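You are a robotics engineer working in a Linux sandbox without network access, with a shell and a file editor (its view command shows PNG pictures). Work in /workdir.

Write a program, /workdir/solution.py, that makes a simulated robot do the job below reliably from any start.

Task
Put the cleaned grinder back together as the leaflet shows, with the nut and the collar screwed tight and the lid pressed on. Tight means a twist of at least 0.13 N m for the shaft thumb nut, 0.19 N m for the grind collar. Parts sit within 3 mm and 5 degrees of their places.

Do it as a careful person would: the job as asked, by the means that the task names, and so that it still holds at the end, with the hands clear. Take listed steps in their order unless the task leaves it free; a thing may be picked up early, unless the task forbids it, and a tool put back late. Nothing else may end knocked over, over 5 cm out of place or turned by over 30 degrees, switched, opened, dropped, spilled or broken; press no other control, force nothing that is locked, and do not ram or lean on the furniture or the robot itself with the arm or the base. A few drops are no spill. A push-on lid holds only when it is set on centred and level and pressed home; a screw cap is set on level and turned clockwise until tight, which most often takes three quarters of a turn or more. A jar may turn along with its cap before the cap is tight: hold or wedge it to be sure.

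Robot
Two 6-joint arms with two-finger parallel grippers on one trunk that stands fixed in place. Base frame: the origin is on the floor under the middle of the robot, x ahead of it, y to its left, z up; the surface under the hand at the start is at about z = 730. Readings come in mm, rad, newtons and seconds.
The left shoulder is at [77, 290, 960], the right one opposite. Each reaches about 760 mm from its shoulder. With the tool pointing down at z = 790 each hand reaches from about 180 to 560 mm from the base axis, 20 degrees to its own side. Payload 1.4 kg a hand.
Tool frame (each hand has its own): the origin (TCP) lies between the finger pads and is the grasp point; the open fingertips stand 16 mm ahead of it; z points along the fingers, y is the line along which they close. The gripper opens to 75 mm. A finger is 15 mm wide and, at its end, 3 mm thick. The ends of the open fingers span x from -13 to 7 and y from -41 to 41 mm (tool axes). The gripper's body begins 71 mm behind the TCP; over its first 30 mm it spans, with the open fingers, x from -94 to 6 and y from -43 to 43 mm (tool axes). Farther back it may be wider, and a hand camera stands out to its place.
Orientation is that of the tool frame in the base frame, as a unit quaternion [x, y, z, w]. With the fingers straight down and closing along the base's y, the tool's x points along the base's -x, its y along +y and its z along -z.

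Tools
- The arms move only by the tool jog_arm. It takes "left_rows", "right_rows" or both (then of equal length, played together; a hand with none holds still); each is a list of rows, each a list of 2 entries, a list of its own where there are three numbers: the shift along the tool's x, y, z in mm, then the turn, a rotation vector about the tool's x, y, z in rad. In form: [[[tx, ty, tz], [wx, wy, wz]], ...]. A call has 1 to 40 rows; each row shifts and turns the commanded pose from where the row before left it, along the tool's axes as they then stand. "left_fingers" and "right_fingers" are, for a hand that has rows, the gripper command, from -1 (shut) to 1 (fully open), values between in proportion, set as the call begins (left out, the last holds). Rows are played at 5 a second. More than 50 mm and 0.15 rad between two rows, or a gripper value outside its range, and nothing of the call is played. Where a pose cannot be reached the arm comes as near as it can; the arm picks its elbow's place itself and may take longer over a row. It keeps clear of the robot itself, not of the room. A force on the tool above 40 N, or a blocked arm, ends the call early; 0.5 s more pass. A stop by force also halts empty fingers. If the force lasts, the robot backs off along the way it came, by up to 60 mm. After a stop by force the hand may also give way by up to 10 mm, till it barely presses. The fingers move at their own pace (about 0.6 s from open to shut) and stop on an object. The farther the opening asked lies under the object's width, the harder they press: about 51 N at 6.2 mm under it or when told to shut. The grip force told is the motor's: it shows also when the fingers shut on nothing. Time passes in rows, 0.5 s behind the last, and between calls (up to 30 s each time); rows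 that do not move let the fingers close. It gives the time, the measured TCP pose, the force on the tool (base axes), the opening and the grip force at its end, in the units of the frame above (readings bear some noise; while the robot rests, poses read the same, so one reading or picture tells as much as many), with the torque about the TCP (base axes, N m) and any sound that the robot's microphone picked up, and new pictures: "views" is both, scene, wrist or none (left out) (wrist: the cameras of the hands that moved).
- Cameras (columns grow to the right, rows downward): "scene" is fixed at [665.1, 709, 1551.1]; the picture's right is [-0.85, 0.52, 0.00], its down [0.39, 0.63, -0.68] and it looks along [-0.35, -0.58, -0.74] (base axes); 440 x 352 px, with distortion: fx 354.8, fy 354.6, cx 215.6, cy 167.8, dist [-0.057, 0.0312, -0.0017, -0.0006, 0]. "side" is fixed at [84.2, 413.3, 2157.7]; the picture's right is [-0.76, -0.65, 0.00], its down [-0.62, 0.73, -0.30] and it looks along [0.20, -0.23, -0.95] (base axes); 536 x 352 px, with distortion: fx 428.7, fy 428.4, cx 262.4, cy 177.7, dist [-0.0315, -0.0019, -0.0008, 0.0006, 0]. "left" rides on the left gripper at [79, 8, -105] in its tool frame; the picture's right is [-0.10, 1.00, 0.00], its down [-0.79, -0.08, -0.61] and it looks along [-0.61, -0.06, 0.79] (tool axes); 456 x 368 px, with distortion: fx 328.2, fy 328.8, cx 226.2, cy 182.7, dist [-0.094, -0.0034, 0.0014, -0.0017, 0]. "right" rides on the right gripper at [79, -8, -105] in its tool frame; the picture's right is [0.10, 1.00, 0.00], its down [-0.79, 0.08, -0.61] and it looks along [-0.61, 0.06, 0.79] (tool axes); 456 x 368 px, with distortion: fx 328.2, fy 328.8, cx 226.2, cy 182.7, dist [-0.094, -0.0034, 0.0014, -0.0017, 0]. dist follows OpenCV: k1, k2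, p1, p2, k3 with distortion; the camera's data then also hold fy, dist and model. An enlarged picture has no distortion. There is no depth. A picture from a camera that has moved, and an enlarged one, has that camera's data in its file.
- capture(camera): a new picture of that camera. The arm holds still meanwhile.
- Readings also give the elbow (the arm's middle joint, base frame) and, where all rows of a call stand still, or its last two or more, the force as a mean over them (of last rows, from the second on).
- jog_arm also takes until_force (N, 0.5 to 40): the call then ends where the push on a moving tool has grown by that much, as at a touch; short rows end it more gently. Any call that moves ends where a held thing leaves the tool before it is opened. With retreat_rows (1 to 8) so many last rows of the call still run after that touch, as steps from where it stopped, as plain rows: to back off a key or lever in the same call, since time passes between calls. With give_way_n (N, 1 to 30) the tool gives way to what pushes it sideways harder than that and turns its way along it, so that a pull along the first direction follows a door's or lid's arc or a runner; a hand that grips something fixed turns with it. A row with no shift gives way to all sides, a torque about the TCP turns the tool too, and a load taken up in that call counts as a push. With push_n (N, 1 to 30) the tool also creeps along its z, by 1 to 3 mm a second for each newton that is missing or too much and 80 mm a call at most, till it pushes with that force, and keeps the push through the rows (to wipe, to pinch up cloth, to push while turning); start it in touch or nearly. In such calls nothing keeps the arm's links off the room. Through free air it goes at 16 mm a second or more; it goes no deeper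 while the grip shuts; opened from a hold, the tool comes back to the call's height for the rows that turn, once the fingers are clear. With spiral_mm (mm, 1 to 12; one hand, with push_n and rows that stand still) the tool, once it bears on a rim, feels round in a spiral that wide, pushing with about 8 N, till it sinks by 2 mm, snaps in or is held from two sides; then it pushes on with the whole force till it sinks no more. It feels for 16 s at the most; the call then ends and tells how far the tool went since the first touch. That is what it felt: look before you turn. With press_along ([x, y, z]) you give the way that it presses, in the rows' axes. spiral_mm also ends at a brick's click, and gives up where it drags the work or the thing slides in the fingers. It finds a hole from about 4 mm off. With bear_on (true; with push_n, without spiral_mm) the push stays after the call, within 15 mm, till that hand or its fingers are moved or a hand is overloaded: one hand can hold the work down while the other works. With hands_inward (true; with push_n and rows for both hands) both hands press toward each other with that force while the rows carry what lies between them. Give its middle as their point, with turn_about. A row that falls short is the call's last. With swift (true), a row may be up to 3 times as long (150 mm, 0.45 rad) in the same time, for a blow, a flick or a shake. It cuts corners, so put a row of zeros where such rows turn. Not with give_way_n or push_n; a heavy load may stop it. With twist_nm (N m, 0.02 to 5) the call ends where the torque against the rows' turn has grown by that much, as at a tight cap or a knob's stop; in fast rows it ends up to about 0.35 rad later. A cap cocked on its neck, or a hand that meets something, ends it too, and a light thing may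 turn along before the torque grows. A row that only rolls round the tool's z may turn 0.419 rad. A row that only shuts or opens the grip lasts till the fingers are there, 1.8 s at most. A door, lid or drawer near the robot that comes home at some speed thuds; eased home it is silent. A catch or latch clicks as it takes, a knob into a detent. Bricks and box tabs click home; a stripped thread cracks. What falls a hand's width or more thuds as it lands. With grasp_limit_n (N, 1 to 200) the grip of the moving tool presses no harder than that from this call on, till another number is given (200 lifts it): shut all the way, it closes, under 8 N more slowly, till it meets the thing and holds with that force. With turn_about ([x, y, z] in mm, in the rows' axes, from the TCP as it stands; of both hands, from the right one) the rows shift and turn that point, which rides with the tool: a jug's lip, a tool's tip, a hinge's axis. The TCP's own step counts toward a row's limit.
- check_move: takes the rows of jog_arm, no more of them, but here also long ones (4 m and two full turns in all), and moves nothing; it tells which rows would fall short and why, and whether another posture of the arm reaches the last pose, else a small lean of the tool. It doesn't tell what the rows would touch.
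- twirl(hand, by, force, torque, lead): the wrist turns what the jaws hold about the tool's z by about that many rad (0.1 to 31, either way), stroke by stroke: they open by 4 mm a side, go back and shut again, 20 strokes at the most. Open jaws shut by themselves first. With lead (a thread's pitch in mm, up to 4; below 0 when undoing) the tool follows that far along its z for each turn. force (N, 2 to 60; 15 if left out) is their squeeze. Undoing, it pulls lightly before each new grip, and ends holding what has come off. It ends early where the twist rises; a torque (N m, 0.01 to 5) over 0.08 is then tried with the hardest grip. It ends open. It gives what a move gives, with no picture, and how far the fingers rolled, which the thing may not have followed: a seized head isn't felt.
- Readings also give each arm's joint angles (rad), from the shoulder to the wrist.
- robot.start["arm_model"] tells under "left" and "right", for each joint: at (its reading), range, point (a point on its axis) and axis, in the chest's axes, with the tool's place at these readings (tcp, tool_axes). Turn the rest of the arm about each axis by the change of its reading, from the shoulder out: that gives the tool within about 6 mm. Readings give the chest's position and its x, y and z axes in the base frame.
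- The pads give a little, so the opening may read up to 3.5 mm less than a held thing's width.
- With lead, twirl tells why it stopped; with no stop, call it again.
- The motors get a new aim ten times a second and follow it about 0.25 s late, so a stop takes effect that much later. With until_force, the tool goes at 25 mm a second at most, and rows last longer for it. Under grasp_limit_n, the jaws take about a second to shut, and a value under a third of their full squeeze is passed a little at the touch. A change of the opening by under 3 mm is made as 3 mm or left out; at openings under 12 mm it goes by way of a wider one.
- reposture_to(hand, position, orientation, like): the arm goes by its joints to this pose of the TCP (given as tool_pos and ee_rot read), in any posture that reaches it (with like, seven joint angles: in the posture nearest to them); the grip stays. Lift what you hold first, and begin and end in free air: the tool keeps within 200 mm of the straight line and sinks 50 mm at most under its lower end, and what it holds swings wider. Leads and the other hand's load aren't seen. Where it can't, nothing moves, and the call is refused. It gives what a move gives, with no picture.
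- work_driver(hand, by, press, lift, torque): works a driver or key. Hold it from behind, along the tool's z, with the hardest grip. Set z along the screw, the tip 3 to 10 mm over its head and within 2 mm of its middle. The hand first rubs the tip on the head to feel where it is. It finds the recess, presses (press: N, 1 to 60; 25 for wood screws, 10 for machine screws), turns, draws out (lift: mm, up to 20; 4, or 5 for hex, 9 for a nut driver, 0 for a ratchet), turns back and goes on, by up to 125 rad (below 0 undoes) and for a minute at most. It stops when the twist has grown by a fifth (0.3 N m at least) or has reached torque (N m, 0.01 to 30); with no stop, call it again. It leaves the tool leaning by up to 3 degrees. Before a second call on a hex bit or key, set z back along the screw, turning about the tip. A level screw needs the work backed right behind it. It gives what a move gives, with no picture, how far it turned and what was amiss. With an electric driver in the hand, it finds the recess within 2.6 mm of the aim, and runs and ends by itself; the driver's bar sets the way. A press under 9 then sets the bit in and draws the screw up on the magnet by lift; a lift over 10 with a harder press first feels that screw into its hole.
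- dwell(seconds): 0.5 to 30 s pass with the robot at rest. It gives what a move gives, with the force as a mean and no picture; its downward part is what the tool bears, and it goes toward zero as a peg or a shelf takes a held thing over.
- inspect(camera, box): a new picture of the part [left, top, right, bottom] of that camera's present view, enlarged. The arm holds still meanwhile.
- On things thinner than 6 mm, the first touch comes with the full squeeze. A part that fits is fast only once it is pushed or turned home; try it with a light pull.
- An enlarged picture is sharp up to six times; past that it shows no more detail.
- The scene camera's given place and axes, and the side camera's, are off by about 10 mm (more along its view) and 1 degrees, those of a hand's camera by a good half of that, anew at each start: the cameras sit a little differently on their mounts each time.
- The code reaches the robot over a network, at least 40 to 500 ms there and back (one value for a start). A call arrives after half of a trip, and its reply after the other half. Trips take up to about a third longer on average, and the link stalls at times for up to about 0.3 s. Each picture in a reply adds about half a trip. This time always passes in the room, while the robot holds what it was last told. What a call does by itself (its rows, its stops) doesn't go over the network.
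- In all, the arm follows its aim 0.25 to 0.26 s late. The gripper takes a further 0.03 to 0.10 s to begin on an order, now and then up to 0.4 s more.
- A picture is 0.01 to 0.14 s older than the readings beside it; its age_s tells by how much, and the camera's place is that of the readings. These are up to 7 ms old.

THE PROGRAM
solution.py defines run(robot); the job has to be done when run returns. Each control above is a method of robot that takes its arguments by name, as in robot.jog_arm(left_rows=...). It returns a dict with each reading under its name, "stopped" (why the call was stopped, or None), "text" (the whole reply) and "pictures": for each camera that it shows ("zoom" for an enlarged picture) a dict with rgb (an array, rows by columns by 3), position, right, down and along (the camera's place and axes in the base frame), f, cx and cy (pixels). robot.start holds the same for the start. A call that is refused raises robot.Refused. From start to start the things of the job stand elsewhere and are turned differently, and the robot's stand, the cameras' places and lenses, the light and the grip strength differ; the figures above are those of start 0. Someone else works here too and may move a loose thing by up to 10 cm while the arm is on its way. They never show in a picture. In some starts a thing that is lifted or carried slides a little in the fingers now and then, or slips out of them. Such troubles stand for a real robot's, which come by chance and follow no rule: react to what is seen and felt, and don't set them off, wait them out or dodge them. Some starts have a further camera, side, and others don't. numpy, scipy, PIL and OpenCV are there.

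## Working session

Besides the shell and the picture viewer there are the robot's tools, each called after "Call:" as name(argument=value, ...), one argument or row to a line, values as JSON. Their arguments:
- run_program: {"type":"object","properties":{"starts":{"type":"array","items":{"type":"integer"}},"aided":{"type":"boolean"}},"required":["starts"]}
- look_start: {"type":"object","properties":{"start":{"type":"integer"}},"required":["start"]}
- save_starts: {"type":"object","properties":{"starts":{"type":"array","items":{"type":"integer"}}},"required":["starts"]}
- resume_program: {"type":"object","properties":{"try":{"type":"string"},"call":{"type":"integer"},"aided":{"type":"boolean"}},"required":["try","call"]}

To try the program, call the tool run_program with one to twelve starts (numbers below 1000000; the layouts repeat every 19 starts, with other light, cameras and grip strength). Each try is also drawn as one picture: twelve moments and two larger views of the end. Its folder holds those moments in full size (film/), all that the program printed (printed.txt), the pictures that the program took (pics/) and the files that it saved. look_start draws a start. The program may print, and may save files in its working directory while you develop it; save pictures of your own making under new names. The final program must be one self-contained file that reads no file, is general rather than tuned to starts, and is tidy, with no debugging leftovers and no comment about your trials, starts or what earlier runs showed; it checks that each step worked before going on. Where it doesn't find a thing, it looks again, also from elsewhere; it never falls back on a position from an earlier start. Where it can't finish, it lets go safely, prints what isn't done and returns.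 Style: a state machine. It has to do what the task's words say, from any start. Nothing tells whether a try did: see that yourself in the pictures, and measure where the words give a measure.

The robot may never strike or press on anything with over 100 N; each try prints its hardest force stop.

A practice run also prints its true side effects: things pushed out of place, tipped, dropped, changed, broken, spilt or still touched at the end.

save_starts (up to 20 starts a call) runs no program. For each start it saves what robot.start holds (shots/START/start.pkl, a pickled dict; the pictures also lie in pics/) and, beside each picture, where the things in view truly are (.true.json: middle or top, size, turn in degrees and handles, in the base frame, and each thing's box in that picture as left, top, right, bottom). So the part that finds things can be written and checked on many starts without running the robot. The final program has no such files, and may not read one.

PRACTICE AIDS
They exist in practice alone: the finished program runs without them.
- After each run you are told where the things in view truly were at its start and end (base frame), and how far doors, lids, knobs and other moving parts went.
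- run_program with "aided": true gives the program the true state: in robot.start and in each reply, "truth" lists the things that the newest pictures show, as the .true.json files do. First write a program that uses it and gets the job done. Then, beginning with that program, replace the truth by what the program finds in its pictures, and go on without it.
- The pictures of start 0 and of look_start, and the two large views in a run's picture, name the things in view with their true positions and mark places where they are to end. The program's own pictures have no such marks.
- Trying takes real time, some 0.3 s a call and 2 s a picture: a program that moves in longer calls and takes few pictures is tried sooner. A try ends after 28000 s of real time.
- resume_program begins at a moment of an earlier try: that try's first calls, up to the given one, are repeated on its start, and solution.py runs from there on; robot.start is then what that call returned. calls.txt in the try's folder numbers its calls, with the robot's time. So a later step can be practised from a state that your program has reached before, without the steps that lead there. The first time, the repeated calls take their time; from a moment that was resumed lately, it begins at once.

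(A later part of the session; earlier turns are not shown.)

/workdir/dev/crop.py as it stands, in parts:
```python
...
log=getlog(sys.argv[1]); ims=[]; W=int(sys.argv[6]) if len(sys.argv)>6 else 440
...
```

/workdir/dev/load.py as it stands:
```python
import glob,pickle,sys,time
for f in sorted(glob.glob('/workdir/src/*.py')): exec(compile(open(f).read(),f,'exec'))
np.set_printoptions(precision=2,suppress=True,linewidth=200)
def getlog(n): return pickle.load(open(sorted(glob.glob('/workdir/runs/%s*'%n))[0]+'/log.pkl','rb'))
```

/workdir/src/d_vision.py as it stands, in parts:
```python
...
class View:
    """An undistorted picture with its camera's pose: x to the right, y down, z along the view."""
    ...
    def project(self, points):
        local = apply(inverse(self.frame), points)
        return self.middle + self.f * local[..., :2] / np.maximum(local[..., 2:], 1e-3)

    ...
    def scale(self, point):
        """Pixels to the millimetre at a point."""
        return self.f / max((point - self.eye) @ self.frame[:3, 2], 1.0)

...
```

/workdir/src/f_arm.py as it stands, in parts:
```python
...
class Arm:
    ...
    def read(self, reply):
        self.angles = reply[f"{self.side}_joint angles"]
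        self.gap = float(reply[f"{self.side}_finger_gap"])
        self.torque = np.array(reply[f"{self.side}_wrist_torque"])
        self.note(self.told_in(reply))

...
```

```bash
cd /workdir; cat dev/crop.py; cat > tmp/cr.py <<'E'
exec(open('/workdir/dev/load.py').read())
out=[]
for run,ns in (('034_start7',(13,14,18)),('031_start7',(23,24,32))):
    L=pickle.load(open('runs/%s/log.pkl'%run,'rb'))
    for e in L:
        if e['n'] in ns and e['kind']=='spring':
            v=View(e['pic']); c=v.project(e['frame'][:3,3]+(0,0,3)); s=v.scale(e['frame'][:3,3]); k=420/(44*s)
            M=np.array([[-k,0,210+k*c[0]],[0,-k,210+k*c[1]]]) if 0 else np.array([[k,0,210-k*c[0]],[0,k,210-k*c[1]]])
            im=cv2.warpAffine(v.rgb[...,::-1].copy(),M,(420,420),flags=cv2.INTER_CUBIC); im=(255*(im/255.)**0.7).astype(np.uint8)
            out.append(im[::-1,::-1])
cv2.imwrite('tmp/a.png',np.vstack([np.hstack(out[:3]),np.hstack(out[3:6])]))
E
python3 tmp/cr.py
```

```text
# usage: crop.py RUN n,n,n kind halfsize_mm cols [overlay]
exec(open('/workdir/dev/load.py').read())
sys.path.insert(0,'/workdir/dev'); from mont import mont
log=getlog(sys.argv[1]); ims=[]; W=int(sys.argv[6]) if len(sys.argv)>6 else 440
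for n in map(int,sys.argv[2].split(',')):
    e=[e for e in log if e['n']==n and e['kind']==sys.argv[3]][0]; v=View(e['pic']); S=SHAPES[sys.argv[3]]; c=apply(e['frame'],(0,0,S.high[2]*.7))
    h=float(sys.argv[4])*v.scale(c); uv=v.project(c); k=W/2/h
    im=cv2.warpAffine(np.ascontiguousarray(v.rgb[...,::-1]),np.array([[-k,0,W/2+k*uv[0]],[0,-k,W/2+k*uv[1]]]),(W,W),flags=cv2.INTER_CUBIC)
    im=(255*np.clip(im/170.,0,1)**0.7).astype(np.uint8); cv2.putText(im,str(n),(3,18),0,0.6,(0,255,255),2); ims.append(im)
mont(ims,int(sys.argv[5]),'tmp/a.png')
```

View /workdir/tmp/a.png

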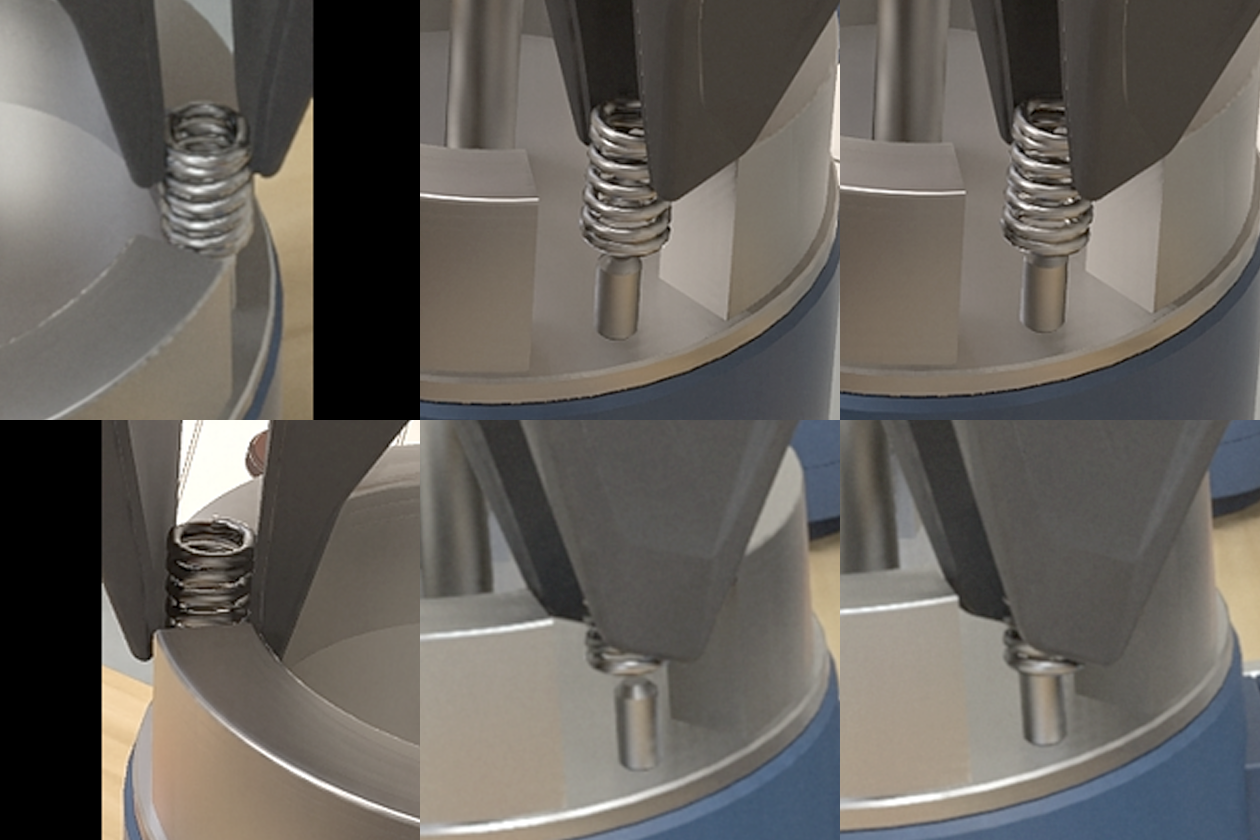

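```bash
cd /workdir; awk '/CHECKPOINT collar call/,/CHECKPOINT collared/' runs/034_start1/dbg.txt | grep -v "settle\|pic.*body" | sed 's/read-aim.*//; s/bias \[[^]]*\]//' | cut -c1-150 | head -150
```

```text
CHECKPOINT collar call 292 [c292 t508 r621]
   plan_strokes 0.4s right pitch 15 range 2.40
   offset [ 0.07 -0.15 12.84] tilt 0.1
   grip (71,) -> 71.0 
   grip (71,) -> 71.0 
   pic71 r collar 0.76/1368 moved(cam) [-0.   0.1 -0.1] err [ 0.9 -0.3  0.9] tilt 0.0/0
   offset [ 0.07 -0.14 12.88] tilt 0.0
   grip (62,) -> 62.3 
   grip (0, 35) -> 57.4 
   turn [1.79 1.61] [12.88  8.84] () pad [ -0.6   -0.16 183.07]  [([468.0, -77.0, 909.0], 30.0, 0)]
   lag 0.51 T [ 0.02 -0.06  0.06] gap 57.4
   turn [ 1.61 -0.61] [8.84 8.31] () pad [ -0.16  -0.48 182.3 ]  [([468.0, -77.0, 909.0], -97.0, 0)]
   lag 0.70 T [ 0.23 -0.21  0.06] gap 57.4
   turn [-0.61 -0.61] [12.88 12.88] () pad [ -0.59  -0.06 182.77]  [([468.0, -77.0, 909.0], -98.0, 0)]
   grip (67,) -> 67.5 
   offset [ 0.07 -0.14 12.88] tilt 0.0
   turn [-0.61  1.79] [12.31 12.31] () pad [  0.51  -0.37 186.54]  [([468.0, -77.0, 909.0], -98.0, 0)]
   offset [ 0.   -0.   12.31] tilt 0.0
   grip (62,) -> 62.3 
   grip (62,) -> 62.3 
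   grip (0, 35) -> 57.4 
   turn [1.79 1.61] [12.31  8.26] () pad [  0.27  -0.71 183.46]  [([468.0, -77.0, 909.0], -108.0, 0)]
   lag 0.37 T [-0.04  0.13  0.05] gap 57.4
   turn [ 1.61 -0.61] [8.26 7.73] () pad [ -0.39   0.17 182.4 ]  [([468.0, -77.0, 908.0], 125.0, 0)]
   lag 0.46 T [ 0.2  -0.21  0.07] gap 57.4
   turn [-0.61 -0.61] [12.31 12.31] () pad [ -0.26  -0.27 182.69]  [([468.0, -77.0, 908.0], 125.0, 0)]
   grip (67,) -> 67.2 
   offset [ 0.   -0.   12.31] tilt 0.0
   turn [-0.61  1.79] [11.73 11.73] () pad [  1.06  -1.25 183.51]  [([468.0, -77.0, 908.0], 127.0, 0)]
   offset [ 0.   -0.   11.73] tilt 0.0
   grip (0, 35) -> 57.4 
   turn [1.79 1.61] [11.73  7.69] () pad [  0.08  -1.35 182.84]  [([468.0, -77.0, 908.0], 117.0, 0)]
   lag 0.75 T [0.01 0.11 0.01] gap 57.4
   turn [ 1.61 -0.61] [7.69 7.16] () pad [ -0.62  -0.15 182.07]  [([468.0, -77.0, 908.0], -10.0, 0)]
   lag 1.36 T [-0.39  0.39  0.02] gap 57.4
   turn [-0.61 -0.61] [11.73 11.73] () pad [ -0.79   0.16 182.36]  [([468.0, -77.0, 908.0], -11.0, 0)]
   grip (67,) -> 67.2 
   offset [ 0.   -0.   11.73] tilt 0.0
   turn [-0.6   1.79] [11.16 11.16] () pad [ -0.89  -0.27 182.43]  [([468.0, -77.0, 908.0], -6.0, 0)]
   pic72 r collar 0.74/1280 moved(cam) [-0.1 -0.1  0. ] err [ 0.9 -0.2  0.1] tilt 0.1/0
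   offset [ 0.06 -0.02 11.06] tilt 0.1
   grip (0, 35) -> 57.4 
   turn [1.79 1.61] [11.06 11.01] () pad [ -0.62   0.13 181.95]  [([468.0, -77.0, 908.0], -15.0, 0)]
   lag 0.83 T [-0.03 -0.36  0.04] gap 57.4
   turn [ 1.61 -0.61] [11.01 10.48] () pad [ -1.56   1.41 181.48]  [([468.0, -77.0, 907.0], -142.0, 0)]
   lag 0.92 T [-0.31  0.32  0.01] gap 57.4
   grip (67,) -> 67.5 
   offset [ 0.06 -0.02 11.06] tilt 0.1
   turn [-0.61  1.79] [10.48 10.48] () pad [  0.08  -0.63 181.14]  [([468.0, -77.0, 907.0], -139.0, 0)]
   offset [-0.    0.   10.48] tilt 0.0
   grip (0, 35) -> 57.4 
   turn [1.79 1.61] [10.48 10.44] () pad [ -0.05  -0.45 182.05]  [([468.0, -77.0, 907.0], -148.0, 0)]
   lag 0.68 T [-0.02  0.1   0.06] gap 57.4
   turn [ 1.61 -0.61] [10.44  9.91] () pad [  0.01  -0.33 181.59]  [([468.0, -77.0, 907.0], 85.0, 0)]
   lag 0.68 T [-0.2   0.18  0.08] gap 57.4
   grip (67,) -> 67.5 
   offset [-0.    0.   10.48] tilt 0.0
   turn [-0.61  1.79] [9.91 9.91] () pad [  1.88   1.09 182.2 ]  [([468.0, -77.0, 907.0], 87.0, 0)]
   offset [0.   0.   9.91] tilt 0.0
   grip (62,) -> 62.3 
   grip (62,) -> 62.3 
   grip (62,) -> 62.3 
   grip (0, 35) -> 57.4 
   turn [1.79 1.61] [9.91 9.87] () pad [ -0.71  -0.08 179.62]  [([468.0, -77.0, 907.0], 77.0, 0)]
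   lag 0.38 T [0.11 0.11 0.04] gap 57.4
   turn [ 1.61 -0.61] [9.87 9.34] () pad [ -1.37   0.82 178.66]  [([468.0, -77.0, 906.0], -50.0, 0)]
   lag 0.65 T [ 0.32 -0.24  0.04] gap 57.4
   grip (67,) -> 67.5 
   offset [0.   0.   9.91] tilt 0.0
   turn [-0.6   1.79] [9.34 9.34] () pad [ -1.8    0.58 180.33]  [([468.0, -77.0, 906.0], -41.0, 0)]
   pic73 r collar 0.73/1281 moved(cam) [-0.  0. -0.] err [ 0.8 -0.2  0.3] tilt 0.1/0
   offset [ 0.03 -0.01  9.34] tilt 0.1
   grip (0, 35) -> 57.0 
   turn [1.79 1.61] [9.34 9.3 ] () pad [ -0.62   0.19 179.25]  [([468.0, -77.0, 906.0], -50.0, 0)]
   lag 0.76 T [ 0.03 -0.33  0.06] gap 57.0
   turn [ 1.61 -0.61] [9.3  8.77] () pad [  0.73  -1.69 179.38]  [([468.0, -77.0, 906.0], -176.0, 0)]
   lag 0.71 T [-0.31  0.14  0.05] gap 57.0
   grip (67,) -> 66.8 
   offset [ 0.03 -0.01  9.34] tilt 0.1
   turn [-0.61  1.79] [8.77 8.77] () pad [  0.24  -0.38 179.78]  [([468.0, -77.0, 906.0], -168.0, 0)]
   offset [0.   0.   8.77] tilt 0.0
   grip (0, 35) -> 57.0 
   turn [1.79 1.61] [8.77 8.73] () pad [  0.11   0.03 179.67]  [([468.0, -77.0, 906.0], -178.0, 0)]
   lag 0.43 T [-0.03 -0.3   0.05] gap 57.0
   turn [ 1.61 -0.61] [8.73 8.2 ] () pad [  0.37  -0.88 179.21]  [([468.0, -77.0, 905.0], 54.0, 0)]
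   lag 0.64 T [ 0.05 -0.08  0.04] gap 57.0
   grip (67,) -> 66.8 
   offset [0.   0.   8.77] tilt 0.0
   turn [-0.61  1.79] [8.2 8.2] () pad [ -0.13  -0.19 179.34]  [([468.0, -77.0, 905.0], 59.0, 0)]
   offset [ 0.  -0.   8.2] tilt 0.0
   grip (0, 35) -> 57.0 
   turn [1.79 1.61] [8.2  8.15] () pad [ -0.39   0.27 179.56]  [([468.0, -77.0, 905.0], 49.0, 0)]
   lag 0.74 T [ 0.04 -0.1   0.05] gap 57.0
   turn [ 1.61 -0.61] [8.15 7.62] () pad [  0.7   -1.07 178.33]  [([468.0, -77.0, 904.0], -78.0, 0)]
   lag 0.80 T [ 0.09 -0.06  0.08] gap 57.0
   grip (67,) -> 67.2 
   offset [ 0.  -0.   8.2] tilt 0.0
   turn [-0.61  1.79] [7.62 7.62] () pad [ -1.54   1.6  177.97]  [([468.0, -77.0, 905.0], -77.0, 0)]
   pic74 r collar 0.74/1277 moved(cam) [-0.1  0.1 -0.1] err [ 0.8 -0.2 -0.3] tilt 0.1/0
   offset [ 0.05 -0.    7.67] tilt 0.1
   grip (0, 35) -> 57.4 
   turn [1.79 1.61] [7.67 7.63] () pad [ -1.91   1.19 177.12]  [([468.0, -77.0, 904.0], -87.0, 0)]
   lag 0.69 T [ 0.05 -0.38  0.08] gap 57.4
   turn [ 1.61 -0.61] [7.63 7.1 ] () pad [ -1.9    0.79 177.9 ]  [([468.0, -77.0, 904.0], -137.0, 0)]
   lag 3.25 T [ 0.09 -0.02  0.49] gap 57.4
   grip (67,) -> 67.5 
   offset [ 0.05 -0.    7.67] tilt 0.1
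   turn [-0.6   1.79] [7.1 7.1] () pad [ -0.59   0.28 178.17]  [([468.0, -77.0, 904.0], -137.0, 0)]
   offset [0.  0.  7.1] tilt 0.0
   grip (0, 35) -> 57.4 
   turn [1.79 1.61] [7.1  7.06] () pad [ -1.16   3.21 179.19]  [([468.0, -77.0, 904.0], -137.0, 0)]
   lag 1.64 T [-0.06 -0.01  0.16] gap 56.7
   [373 jog_arm] stopped in row 8 (right hand): the held thing left the tool; the commanded pose is now the measured one STOP:stopped in row 8 (right 
   turn [ 1.61 -0.61] [7.06 6.53] () pad [ 24.05  17.88 185.81]  [([464.0, -81.0, 904.0], -149.0, 0)]
   grip (67,) -> 66.8 
   offset [0.  0.  7.1] tilt 0.0
   turn [0.6  1.79] [6.53 6.53] () pad [ -0.43  -0.95 177.68]  [([464.0, -81.0, 904.0], -149.0, 0)]
   offset [0.   0.   6.53] tilt 0.0
   grip (0, 35) -> 56.7 
   turn [1.79 1.61] [6.53 6.49] () pad [ -5.39  -0.51 176.67]  [([464.0, -81.0, 904.0], -151.0, 0)]
   lag 4.75 T [0.06 0.13 0.71] gap 57.0
   grip (67,) -> 67.2 
   offset [0.   0.   6.53] tilt 0.0
   turn [1.62 1.79] [6.49 6.49] () pad [ -0.34  -0.27 177.29]  [([464.0, -81.0, 904.0], -151.0, 0)]
   offset [0.   0.   6.49] tilt 0.0
   grip (0, 35) -> 56.7 
   turn [1.79 1.61] [6.49 6.44] () pad [ -5.64   0.09 176.46]  [([464.0, -81.0, 904.0], -152.0, 0)]
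   lag 5.17 T [0.1  0.05 0.78] gap 56.7
   grip (67,) -> 66.8 
collar z 141.52899623532528
CHECKPOINT collared call 384 [c384 t702 r870]
```

```bash
cd /workdir; awk '/CHECKPOINT nut call/,/Traceback/' runs/034_start10/dbg.txt | grep "lag \|turn \|plan_str\|grip (0" | awk '/grip/{g=$5;next} /turn/{match($0,/pad \[[^]]*\]/); p=substr($0,RSTART,RLENGTH); match($0,/\], -?[0-9.]+, [0-9]+\)/); y=substr($0,RSTART+3,RLENGTH-4); match($0,/[0-9.]+\], -?[0-9.]+, [0-9]+\)/); z=substr($0,RSTART,5); a=$2" "$3" "$4; next} {print a, p, z, y, $0}' | sed 's/  */ /g' | tail -48 | cut -c1-130; grep -h "FAIL" runs/034_start{14,4,15,1}/dbg.txt | cut -c1-100
```

```text
[-1.6 -1.78] [0.36 pad [ 0.68 -3.65 170.56] 909.0 -46.0, 0 lag 1.55 T [-0.02 0.1 0.19] gap 17.5
[-1.78 -2.22] [0.32 pad [ -2.01 -3.25 169.84] 909.0 -53.0, 0 lag 2.22 T [-0.02 -0.1 0.2 ] gap 17.7
[-1.6 -1.78] [0.24 pad [ 0.1 -1.78 169.94] 909.0 -54.0, 0 lag 1.54 T [ 0. -0.14 0.15] gap 17.9
[-1.78 -2.22] [0.2 pad [ -2.37 -3.31 170.04] 909.0 -57.0, 0 lag 2.56 T [ 0.02 -0.01 0.26] gap 17.7
[-1.6 -1.78] [0.11 pad [ 0.09 -1.92 169.96] 909.0 -57.0, 0 lag 1.75 T [-0.03 -0.1 0.19] gap 17.9
[-1.78 -2.22] [0.08 pad [ -2.36 -3.13 169.93] 909.0 -59.0, 0 lag 2.40 T [-0.1 0.06 0.31] gap 17.5
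[-1.6 -1.78] [0.3 pad [ -0.66 0.03 169.83] 909.0 -60.0, 0 lag 1.28 T [-0.01 -0.06 0.2 ] gap 17.9
[-1.78 -2.22] [0.27 pad [ -2.22 -2.72 170.15] 909.0 -60.0, 0 lag 2.60 T [-0.1 0.02 0.3 ] gap 17.5
[-1.6 -1.78] [0.18 pad [ 1.05 0.24 170.77] 909.0 -60.0, 0 lag 1.45 T [ 0.02 -0.04 0.18] gap 17.7
[-1.78 -2.22] [0.15 pad [ -0.77 -0.61 170.52] 909.0 -65.0, 0 lag 1.65 T [-0.08 -0.13 0.15] gap 17.3
[-2.22 -2.65] [0.06 pad [ -2.27 -0.69 171.28] 909.0 -67.0, 0 lag 1.21 T [-0.06 0.03 0.12] gap 17.7
[-2.65 -3.09] [0. pad [ -0.65 0.04 171. ] 909.0 -74.0, 0 lag 1.79 T [-0.06 -0.04 0.27] gap 17.7
[-3.09 -3.52] [0. pad [ 0.43 0.13 171.17] 909.0 -75.0, 0 lag 1.53 T [ 0.13 -0.01 0.44] gap 17.5
[-1.6 -1.78] [0. pad [ 0.41 -3.31 170.17] 909.0 -75.0, 0 lag 1.05 T [-0.03 0.22 0.14] gap 17.5
[-1.78 -2.22] [0. pad [ -0.96 -2.64 169.82] 909.0 -75.0, 0 lag 1.79 T [-0.01 -0.19 0.08] gap 17.7
[-2.22 -2.65] [0. pad [ -3.88 0.11 169.69] 909.0 -75.0, 0 lag 1.39 T [-0.09 -0.08 0.15] gap 17.9
[-2.65 -3.09] [0. pad [ -3.28 0.08 170.04] 909.0 -75.0, 0 lag 1.70 T [-0.17 -0.04 0.26] gap 17.7
[-3.09 -3.52] [0. pad [ -3.11 1.6 169.88] 909.0 -75.0, 0 lag 1.20 T [-0.05 0.11 0.3 ] gap 17.5
[-1.6 -1.78] [0. pad [ -0.18 -2.91 169.92] 909.0 -75.0, 0 lag 1.40 T [-0.04 -0.04 0.18] gap 17.5
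[-1.78 -2.22] [0. pad [ -2.44 -1.98 169.76] 909.0 -75.0, 0 lag 1.35 T [-0.03 0.08 0.11] gap 17.7
[-2.22 -2.65] [0. pad [ -3.38 -1.84 170.16] 909.0 -75.0, 0 lag 1.83 T [-0.04 -0.07 0.23] gap 17.7
[-2.65 -3.09] [0. pad [ -3.63 0.1 169.94] 909.0 -75.0, 0 lag 2.15 T [-0.19 -0.01 0.28] gap 17.7
[-1.6 -1.78] [0.27 pad [ 0.96 -4.51 169.62] 909.0 -75.0, 0 lag 1.37 T [-0.01 0.13 0.24] gap 17.7
[-1.78 -2.22] [0.24 pad [ -2.59 -0.89 169.33] 909.0 -75.0, 0 lag 1.42 T [-0.07 -0.21 0.11] gap 17.7
[-2.22 -2.65] [0.15 pad [ -3.47 -2.74 169.32] 909.0 -75.0, 0 lag 1.68 T [0.05 0.01 0.32] gap 17.9
[-2.65 -3.09] [0.06 pad [ -4. 0.13 169.75] 909.0 -76.0, 0 lag 1.84 T [-0.15 -0.04 0.26] gap 17.7
[-3.09 -3.52] [0. pad [ -3.27 1.83 169.77] 909.0 -76.0, 0 lag 1.31 T [0.01 0.09 0.29] gap 17.5
[-1.6 -1.78] [0. pad [ 0.2 -3.2 169.54] 909.0 -76.0, 0 lag 1.22 T [-0.08 0. 0.16] gap 17.7
[-1.78 -2.22] [0. pad [ -0.9 -3.28 169.32] 909.0 -76.0, 0 lag 2.06 T [-0.02 -0.02 0.18] gap 17.7
[-2.22 -2.65] [0. pad [ -3.22 -1.97 169.39] 909.0 -76.0, 0 lag 1.66 T [-0.07 -0.13 0.24] gap 17.9
[-2.65 -3.09] [0. pad [ -3.45 0.11 169.38] 909.0 -76.0, 0 lag 1.82 T [-0.2 0.02 0.26] gap 17.7
[-3.09 -3.52] [0. pad [ -3.18 1.84 169.7 ] 909.0 -76.0, 0 lag 1.31 T [-0.04 0.13 0.26] gap 17.5
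[-1.6 -1.78] [0. pad [ 0.41 -2.93 169.66] 909.0 -76.0, 0 lag 1.11 T [-0.06 0.1 0.22] gap 17.7
[-1.78 -2.22] [0. pad [ -0.68 -4.09 169.55] 909.0 -76.0, 0 lag 1.78 T [-0.03 0.12 0.17] gap 17.7
[-2.22 -2.65] [0. pad [ -2.41 -3. 169.08] 909.0 -76.0, 0 lag 1.81 T [0.02 0.03 0.26] gap 17.9
[-2.65 -3.09] [0. pad [ -3.84 0.36 169.54] 909.0 -76.0, 0 lag 2.16 T [-0.29 -0.04 0.28] gap 17.7
[-1.6 -1.78] [0. pad [ 0.43 -1.76 169.05] 909.0 -76.0, 0 lag 1.17 T [ 0. -0.03 0.08] gap 17.7
[-1.78 -2.22] [0. pad [ -0.81 -4.03 169.46] 909.0 -76.0, 0 lag 1.41 T [-0.09 0.01 0.13] gap 17.7
[-2.22 -2.65] [0. pad [ -3.59 -1.56 168.88] 909.0 -76.0, 0 lag 1.96 T [-0.06 -0.19 0.24] gap 17.9
[-2.65 -3.09] [0. pad [ -3.45 -0.04 169.22] 909.0 -77.0, 0 lag 1.60 T [-0.11 -0.01 0.33] gap 17.7
[-3.09 -3.52] [0. pad [ -3.02 1.55 169.35] 909.0 -77.0, 0 lag 1.40 T [ 0.16 -0.03 0.45] gap 17.5
[-1.6 -1.78] [0.29 pad [ -0.37 -2.88 169.84] 909.0 -77.0, 0 lag 1.65 T [ 0.05 -0.25 0.11] gap 17.7
[-1.78 -2.22] [0.25 pad [ -2.13 -1.76 170.14] 909.0 -77.0, 0 lag 1.99 T [-0.07 -0.19 0.22] gap 17.9
[-2.22 -2.65] [0.17 pad [ -3.07 -1.76 170.03] 909.0 -77.0, 0 lag 1.94 T [-0.06 -0.07 0.27] gap 17.9
[-2.65 -3.09] [0.08 pad [ -3.93 -0.03 170.24] 909.0 -77.0, 0 lag 2.15 T [-0.16 -0.04 0.29] gap 17.7
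[-1.6 -1.78] [0. pad [ -0.06 -2.58 169.32] 909.0 -77.0, 0 lag 1.22 T [-0.08 0.08 0.12] gap 17.7
[-1.78 -2.22] [0. pad [ -1.82 -2.5 169.19] 909.0 -77.0, 0 lag 1.87 T [-0.11 -0.15 0.14] gap 17.9
[-2.22 -2.65] [0. pad [ -3.63 -1.65 169.21] 909.0 -77.0, 0 lag 2.21 T [-0.03 0.03 0.25] gap 17.7
   pic5 l cup FAIL moved(cam) [0. 0. 0.] err [-25. -40.   0.] tilt 0.0/0
   pic16 l chute FAIL moved(cam) [0. 0. 0.] err [14.3 -1.   0. ] tilt 0.0/23
   pic5 l cup FAIL moved(cam) [0. 0. 0.] err [ 6. 30.  0.] tilt 0.0/0
   pic14 l chute FAIL moved(cam) [0. 0. 0.] err [ 0.  14.3  0. ] tilt 0.0/3
   pic17 r chute FAIL moved(cam) [0. 0. 0.] err [-1.5 14.2  0. ] tilt 0.0/4
   pic3 l body FAIL moved(cam) [0. 0. 0.] err [0. 0. 0.] tilt 0.0/0
   pic9 l spring FAIL moved(cam) [0. 0. 0.] err [0.4 0.7 0.9] tilt 0.4/1
   pic11 l spring FAIL moved(cam) [0. 0. 0.] err [0.7 1.2 0.6] tilt 0.3/1
   pic13 l spring FAIL moved(cam) [0. 0. 0.] err [0.8 0.3 0.3] tilt 0.9/1
   pic17 l spring FAIL moved(cam) [0. 0. 0.] err [ 1.7  1.1 -0. ] tilt 0.0/0
   pic25 l spring FAIL moved(cam) [0. 0. 0.] err [0.7 0.3 0.5] tilt 0.2/3
   pic28 r spring FAIL moved(cam) [0. 0. 0.] err [ 0.1  0.2 -0.3] tilt 2.3/3
   pic31 l spring FAIL moved(cam) [0. 0. 0.] err [0. 0. 0.] tilt 0.0/0
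   pic38 r spring FAIL moved(cam) [0. 0. 0.] err [ 0.1 -0.5 -0.5] tilt 0.4/2
   pic39 l spring FAIL moved(cam) [0. 0. 0.] err [-0.4 -0.5 -0. ] tilt 0.0/0
   pic40 r spring FAIL moved(cam) [0. 0. 0.] err [-0.4 -0.5 -0. ] tilt 0.0/0
   pic78 r body FAIL moved(cam) [0. 0. 0.] err [ 7.1 10.5 -0.1] tilt 0.0/0
   pic79 r body FAIL moved(cam) [0. 0. 0.] err [ 7.1 10.5 -0.1] tilt 0.0/0
   pic80 l body FAIL moved(cam) [0. 0. 0.] err [ 7.1 10.5 -0.1] tilt 0.0/0
   pic81 r body FAIL moved(cam) [0. 0. 0.] err [ 7.1 10.5 -0. ] tilt 0.0/0
   pic82 l body FAIL moved(cam) [0. 0. 0.] err [ 7.1 10.5 -0. ] tilt 0.0/0
   pic83 r body FAIL moved(cam) [0. 0. 0.] err [ 7.1 10.5 -0. ] tilt 0.0/0
   pic84 l body FAIL moved(cam) [0. 0. 0.] err [ 7.1 10.5 -0. ] tilt 0.0/0
   pic85 r body FAIL moved(cam) [0. 0. 0.] err [ 7.1 10.5 -0. ] tilt 0.0/0
   pic86 l body FAIL moved(cam) [0. 0. 0.] err [ 7.1 10.5 -0. ] tilt 0.0/0
   pic87 r body FAIL moved(cam) [0. 0. 0.] err [ 7.1 10.5 -0. ] tilt 0.0/0
   pic88 l body FAIL moved(cam) [0. 0. 0.] err [ 7.1 10.5 -0. ] tilt 0.0/0
   pic89 r body FAIL moved(cam) [0. 0. 0.] err [ 7.1 10.5 -0. ] tilt 0.0/0
   pic90 l body FAIL moved(cam) [0. 0. 0.] err [ 7.1 10.5 -0. ] tilt 0.0/0
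   pic91 r body FAIL moved(cam) [0. 0. 0.] err [ 7.1 10.4 -0. ] tilt 0.0/0
   pic92 l body FAIL moved(cam) [0. 0. 0.] err [ 7.1 10.4 -0. ] tilt 0.0/0
   pic93 r body FAIL moved(cam) [0. 0. 0.] err [ 7.1 10.5 -0. ] tilt 0.0/0
   pic94 l body FAIL moved(cam) [0. 0. 0.] err [ 7.1 10.4 -0. ] tilt 0.0/0
   pic95 r body FAIL moved(cam) [0. 0. 0.] err [ 7.1 10.4 -0. ] tilt 0.0/0
   pic96 l body FAIL moved(cam) [0. 0. 0.] err [ 7.1 10.4 -0. ] tilt 0.0/0
   pic97 r body FAIL moved(cam) [0. 0. 0.] err [ 7.1 10.4 -0. ] tilt 0.0/0
   pic98 l body FAIL moved(cam) [0. 0. 0.] err [ 7.1 10.4 -0. ] tilt 0.0/0
   pic99 r body FAIL moved(cam) [0. 0. 0.] err [ 7.1 10.4 -0. ] tilt 0.0/0
   pic100 l body FAIL moved(cam) [0. 0. 0.] err [ 7.1 10.4 -0. ] tilt 0.0/0
   pic101 r body FAIL moved(cam) [0. 0. 0.] err [ 7.1 10.4 -0. ] tilt 0.0/0
   pic102 l body FAIL moved(cam) [0. 0. 0.] err [ 7.1 10.4 -0. ] tilt 0.0/0
   pic103 r body FAIL moved(cam) [0. 0. 0.] err [ 7.1 10.4 -0. ] tilt 0.0/0
   pic104 l body FAIL moved(cam) [0. 0. 0.] err [ 7.1 10.4 -0. ] tilt 0.0/0
   pic105 r body FAIL moved(cam) [0. 0. 0.] err [ 7.1 10.4 -0. ] tilt 0.0/0
   pic105 r guard FAIL moved(cam) [0. 0. 0.] err [ 9.5  3.9 21.8] tilt 0.0/35
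   pic106 l body FAIL moved(cam) [0. 0. 0.] err [ 7.1 10.4 -0. ] tilt 0.0/0
   pic106 l guard FAIL moved(cam) [0. 0. 0.] err [ 9.5  3.9 21.8] tilt 0.0/35
   pic108 r body FAIL moved(cam) [0. 0. 0.] err [ 7.5 10.6 -0. ] tilt 0.0/0
```

```bash
cd /workdir; awk '/CHECKPOINT spring call 144/,/CHECKPOINT spring call 179/' runs/034_start3/dbg.txt | grep -v "pic.*body" | cut -c1-140 | tail -24; echo; grep -A22 "== collar" runs/034_start5/dbg.txt | grep -v "pic.*body"| cut -c1-140
```

```text
   glide miss [-1.09 -0.56 -1.27] bias [ 1.08 -0.4  -0.38]
   glide miss [-0.33 -0.73 -0.68] bias [ 0.95 -0.69 -0.65]
   advance miss [-0.15 -0.73 -2.69]
   offset [-0.47 -0.69  8.36] tilt 0.3
   wiggle miss [ 1.86 -1.16 -0.15]
   offset [ 1.59 -1.71  7.63] tilt 0.5
   wiggle miss [ 1.63 -1.06 -0.88]
   offset [ 1.35 -1.53  7.61] tilt 0.5
   advance miss [ 1.88 -0.9  -5.9 ]
   offset [ 1.23 -1.39  7.2 ] tilt 0.4
   wiggle miss [ 1.24 -1.   -1.21]
   offset [ 0.93 -1.29  7.49] tilt 0.4
   wiggle miss [ 1.16 -1.35 -0.95]
   offset [ 0.74 -1.69  7.5 ] tilt 0.4
   pic35 l spring 0.72/46 moved(cam) [-0.2 -0.1  0.2] err [ 1.9 -1.2 -1.5] tilt 4.7/4
   pic36 r spring FAIL moved(cam) [0. 0. 0.] err [ 1.9 -1.2 -1.5] tilt 4.7/4
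   offset [-0.08 -2.02  7.65] tilt 0.6
   grip (14.3,) -> 14.2 read-aim [-0.1  -0.41  0.05]
   [177 jog_arm] heard: thud 
   pic37 l spring FAIL moved(cam) [0. 0. 0.] err [-4.8 58.  -1. ] tilt 4.1/4
   pic38 r spring FAIL moved(cam) [0. 0. 0.] err [-4.8 58.  -1. ] tilt 4.1/4
   offset [-0.  0.  0.] tilt 0.0
   truth [([306.0, 49.0, 874.0], 165.0, 4), ([355.0, 82.0, 877.0], -24.0, 4), ([8.0, 94.0, 145.0], 74.0, 90)] z 129.5991482217396
CHECKPOINT spring call 179 [c179 t385 r564]

== collar [c70 t89 r85]
   plan_grasp 5.8s ('left', 1.0, 71, 'pitch 25', 'pad [ 0.  0. 36.]')
   pic5 l collar 0.71/1221 moved(cam) [3.6 2.9 0.5] err [2.1 1.  0. ] tilt 0.0/0
   plan_grasp 0.3s ('left', 1.0, 71, 'pitch 25', 'pad [ 0.  0. 36.]')
   grip (71,) -> 71.0 read-aim [-0.06 -0.29  2.94]
   grip (71,) -> 71.0 read-aim [-1.15 -1.14  3.62]
   grip (71,) -> 71.0 read-aim [-0.66 -1.75  3.9 ]
   settle miss [-0.23  0.8  -1.34] bias [ 1.03  0.96 -2.58]
   grip (62,) -> 62.2 read-aim [-0.42 -2.19  4.11]
   settle miss [-0.47  1.25 -1.52] bias [ 1.03  0.96 -2.58]
   grip (0, 200) -> 56.6 read-aim [-0.42 -2.19  4.21]
   pic6 l collar 0.75/1253 moved(cam) [-0.1  0.1 -0.8] err [ 2.3 -0.6  0.7] tilt 1.9/2
insert the collar cannot be seated as it is held
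   offset [-5.42 -9.95 30.67] tilt 1.9
   grip (62.6,) -> 62.5 read-aim [-3.45  1.32 -4.8 ]
   pic7 l collar FAIL moved(cam) [0. 0. 0.] err [ 37.6 -14.9  32.7] tilt 0.0/40
   pic8 r collar FAIL moved(cam) [0. 0. 0.] err [ 37.6 -14.9  32.7] tilt 0.0/40
   offset [ 0.    0.   30.67] tilt 0.0
   truth [([480.0, 59.0, 899.0], -81.0, 40)] z 136.55114798260684
CHECKPOINT collar call 91 [c91 t130 r151]
```

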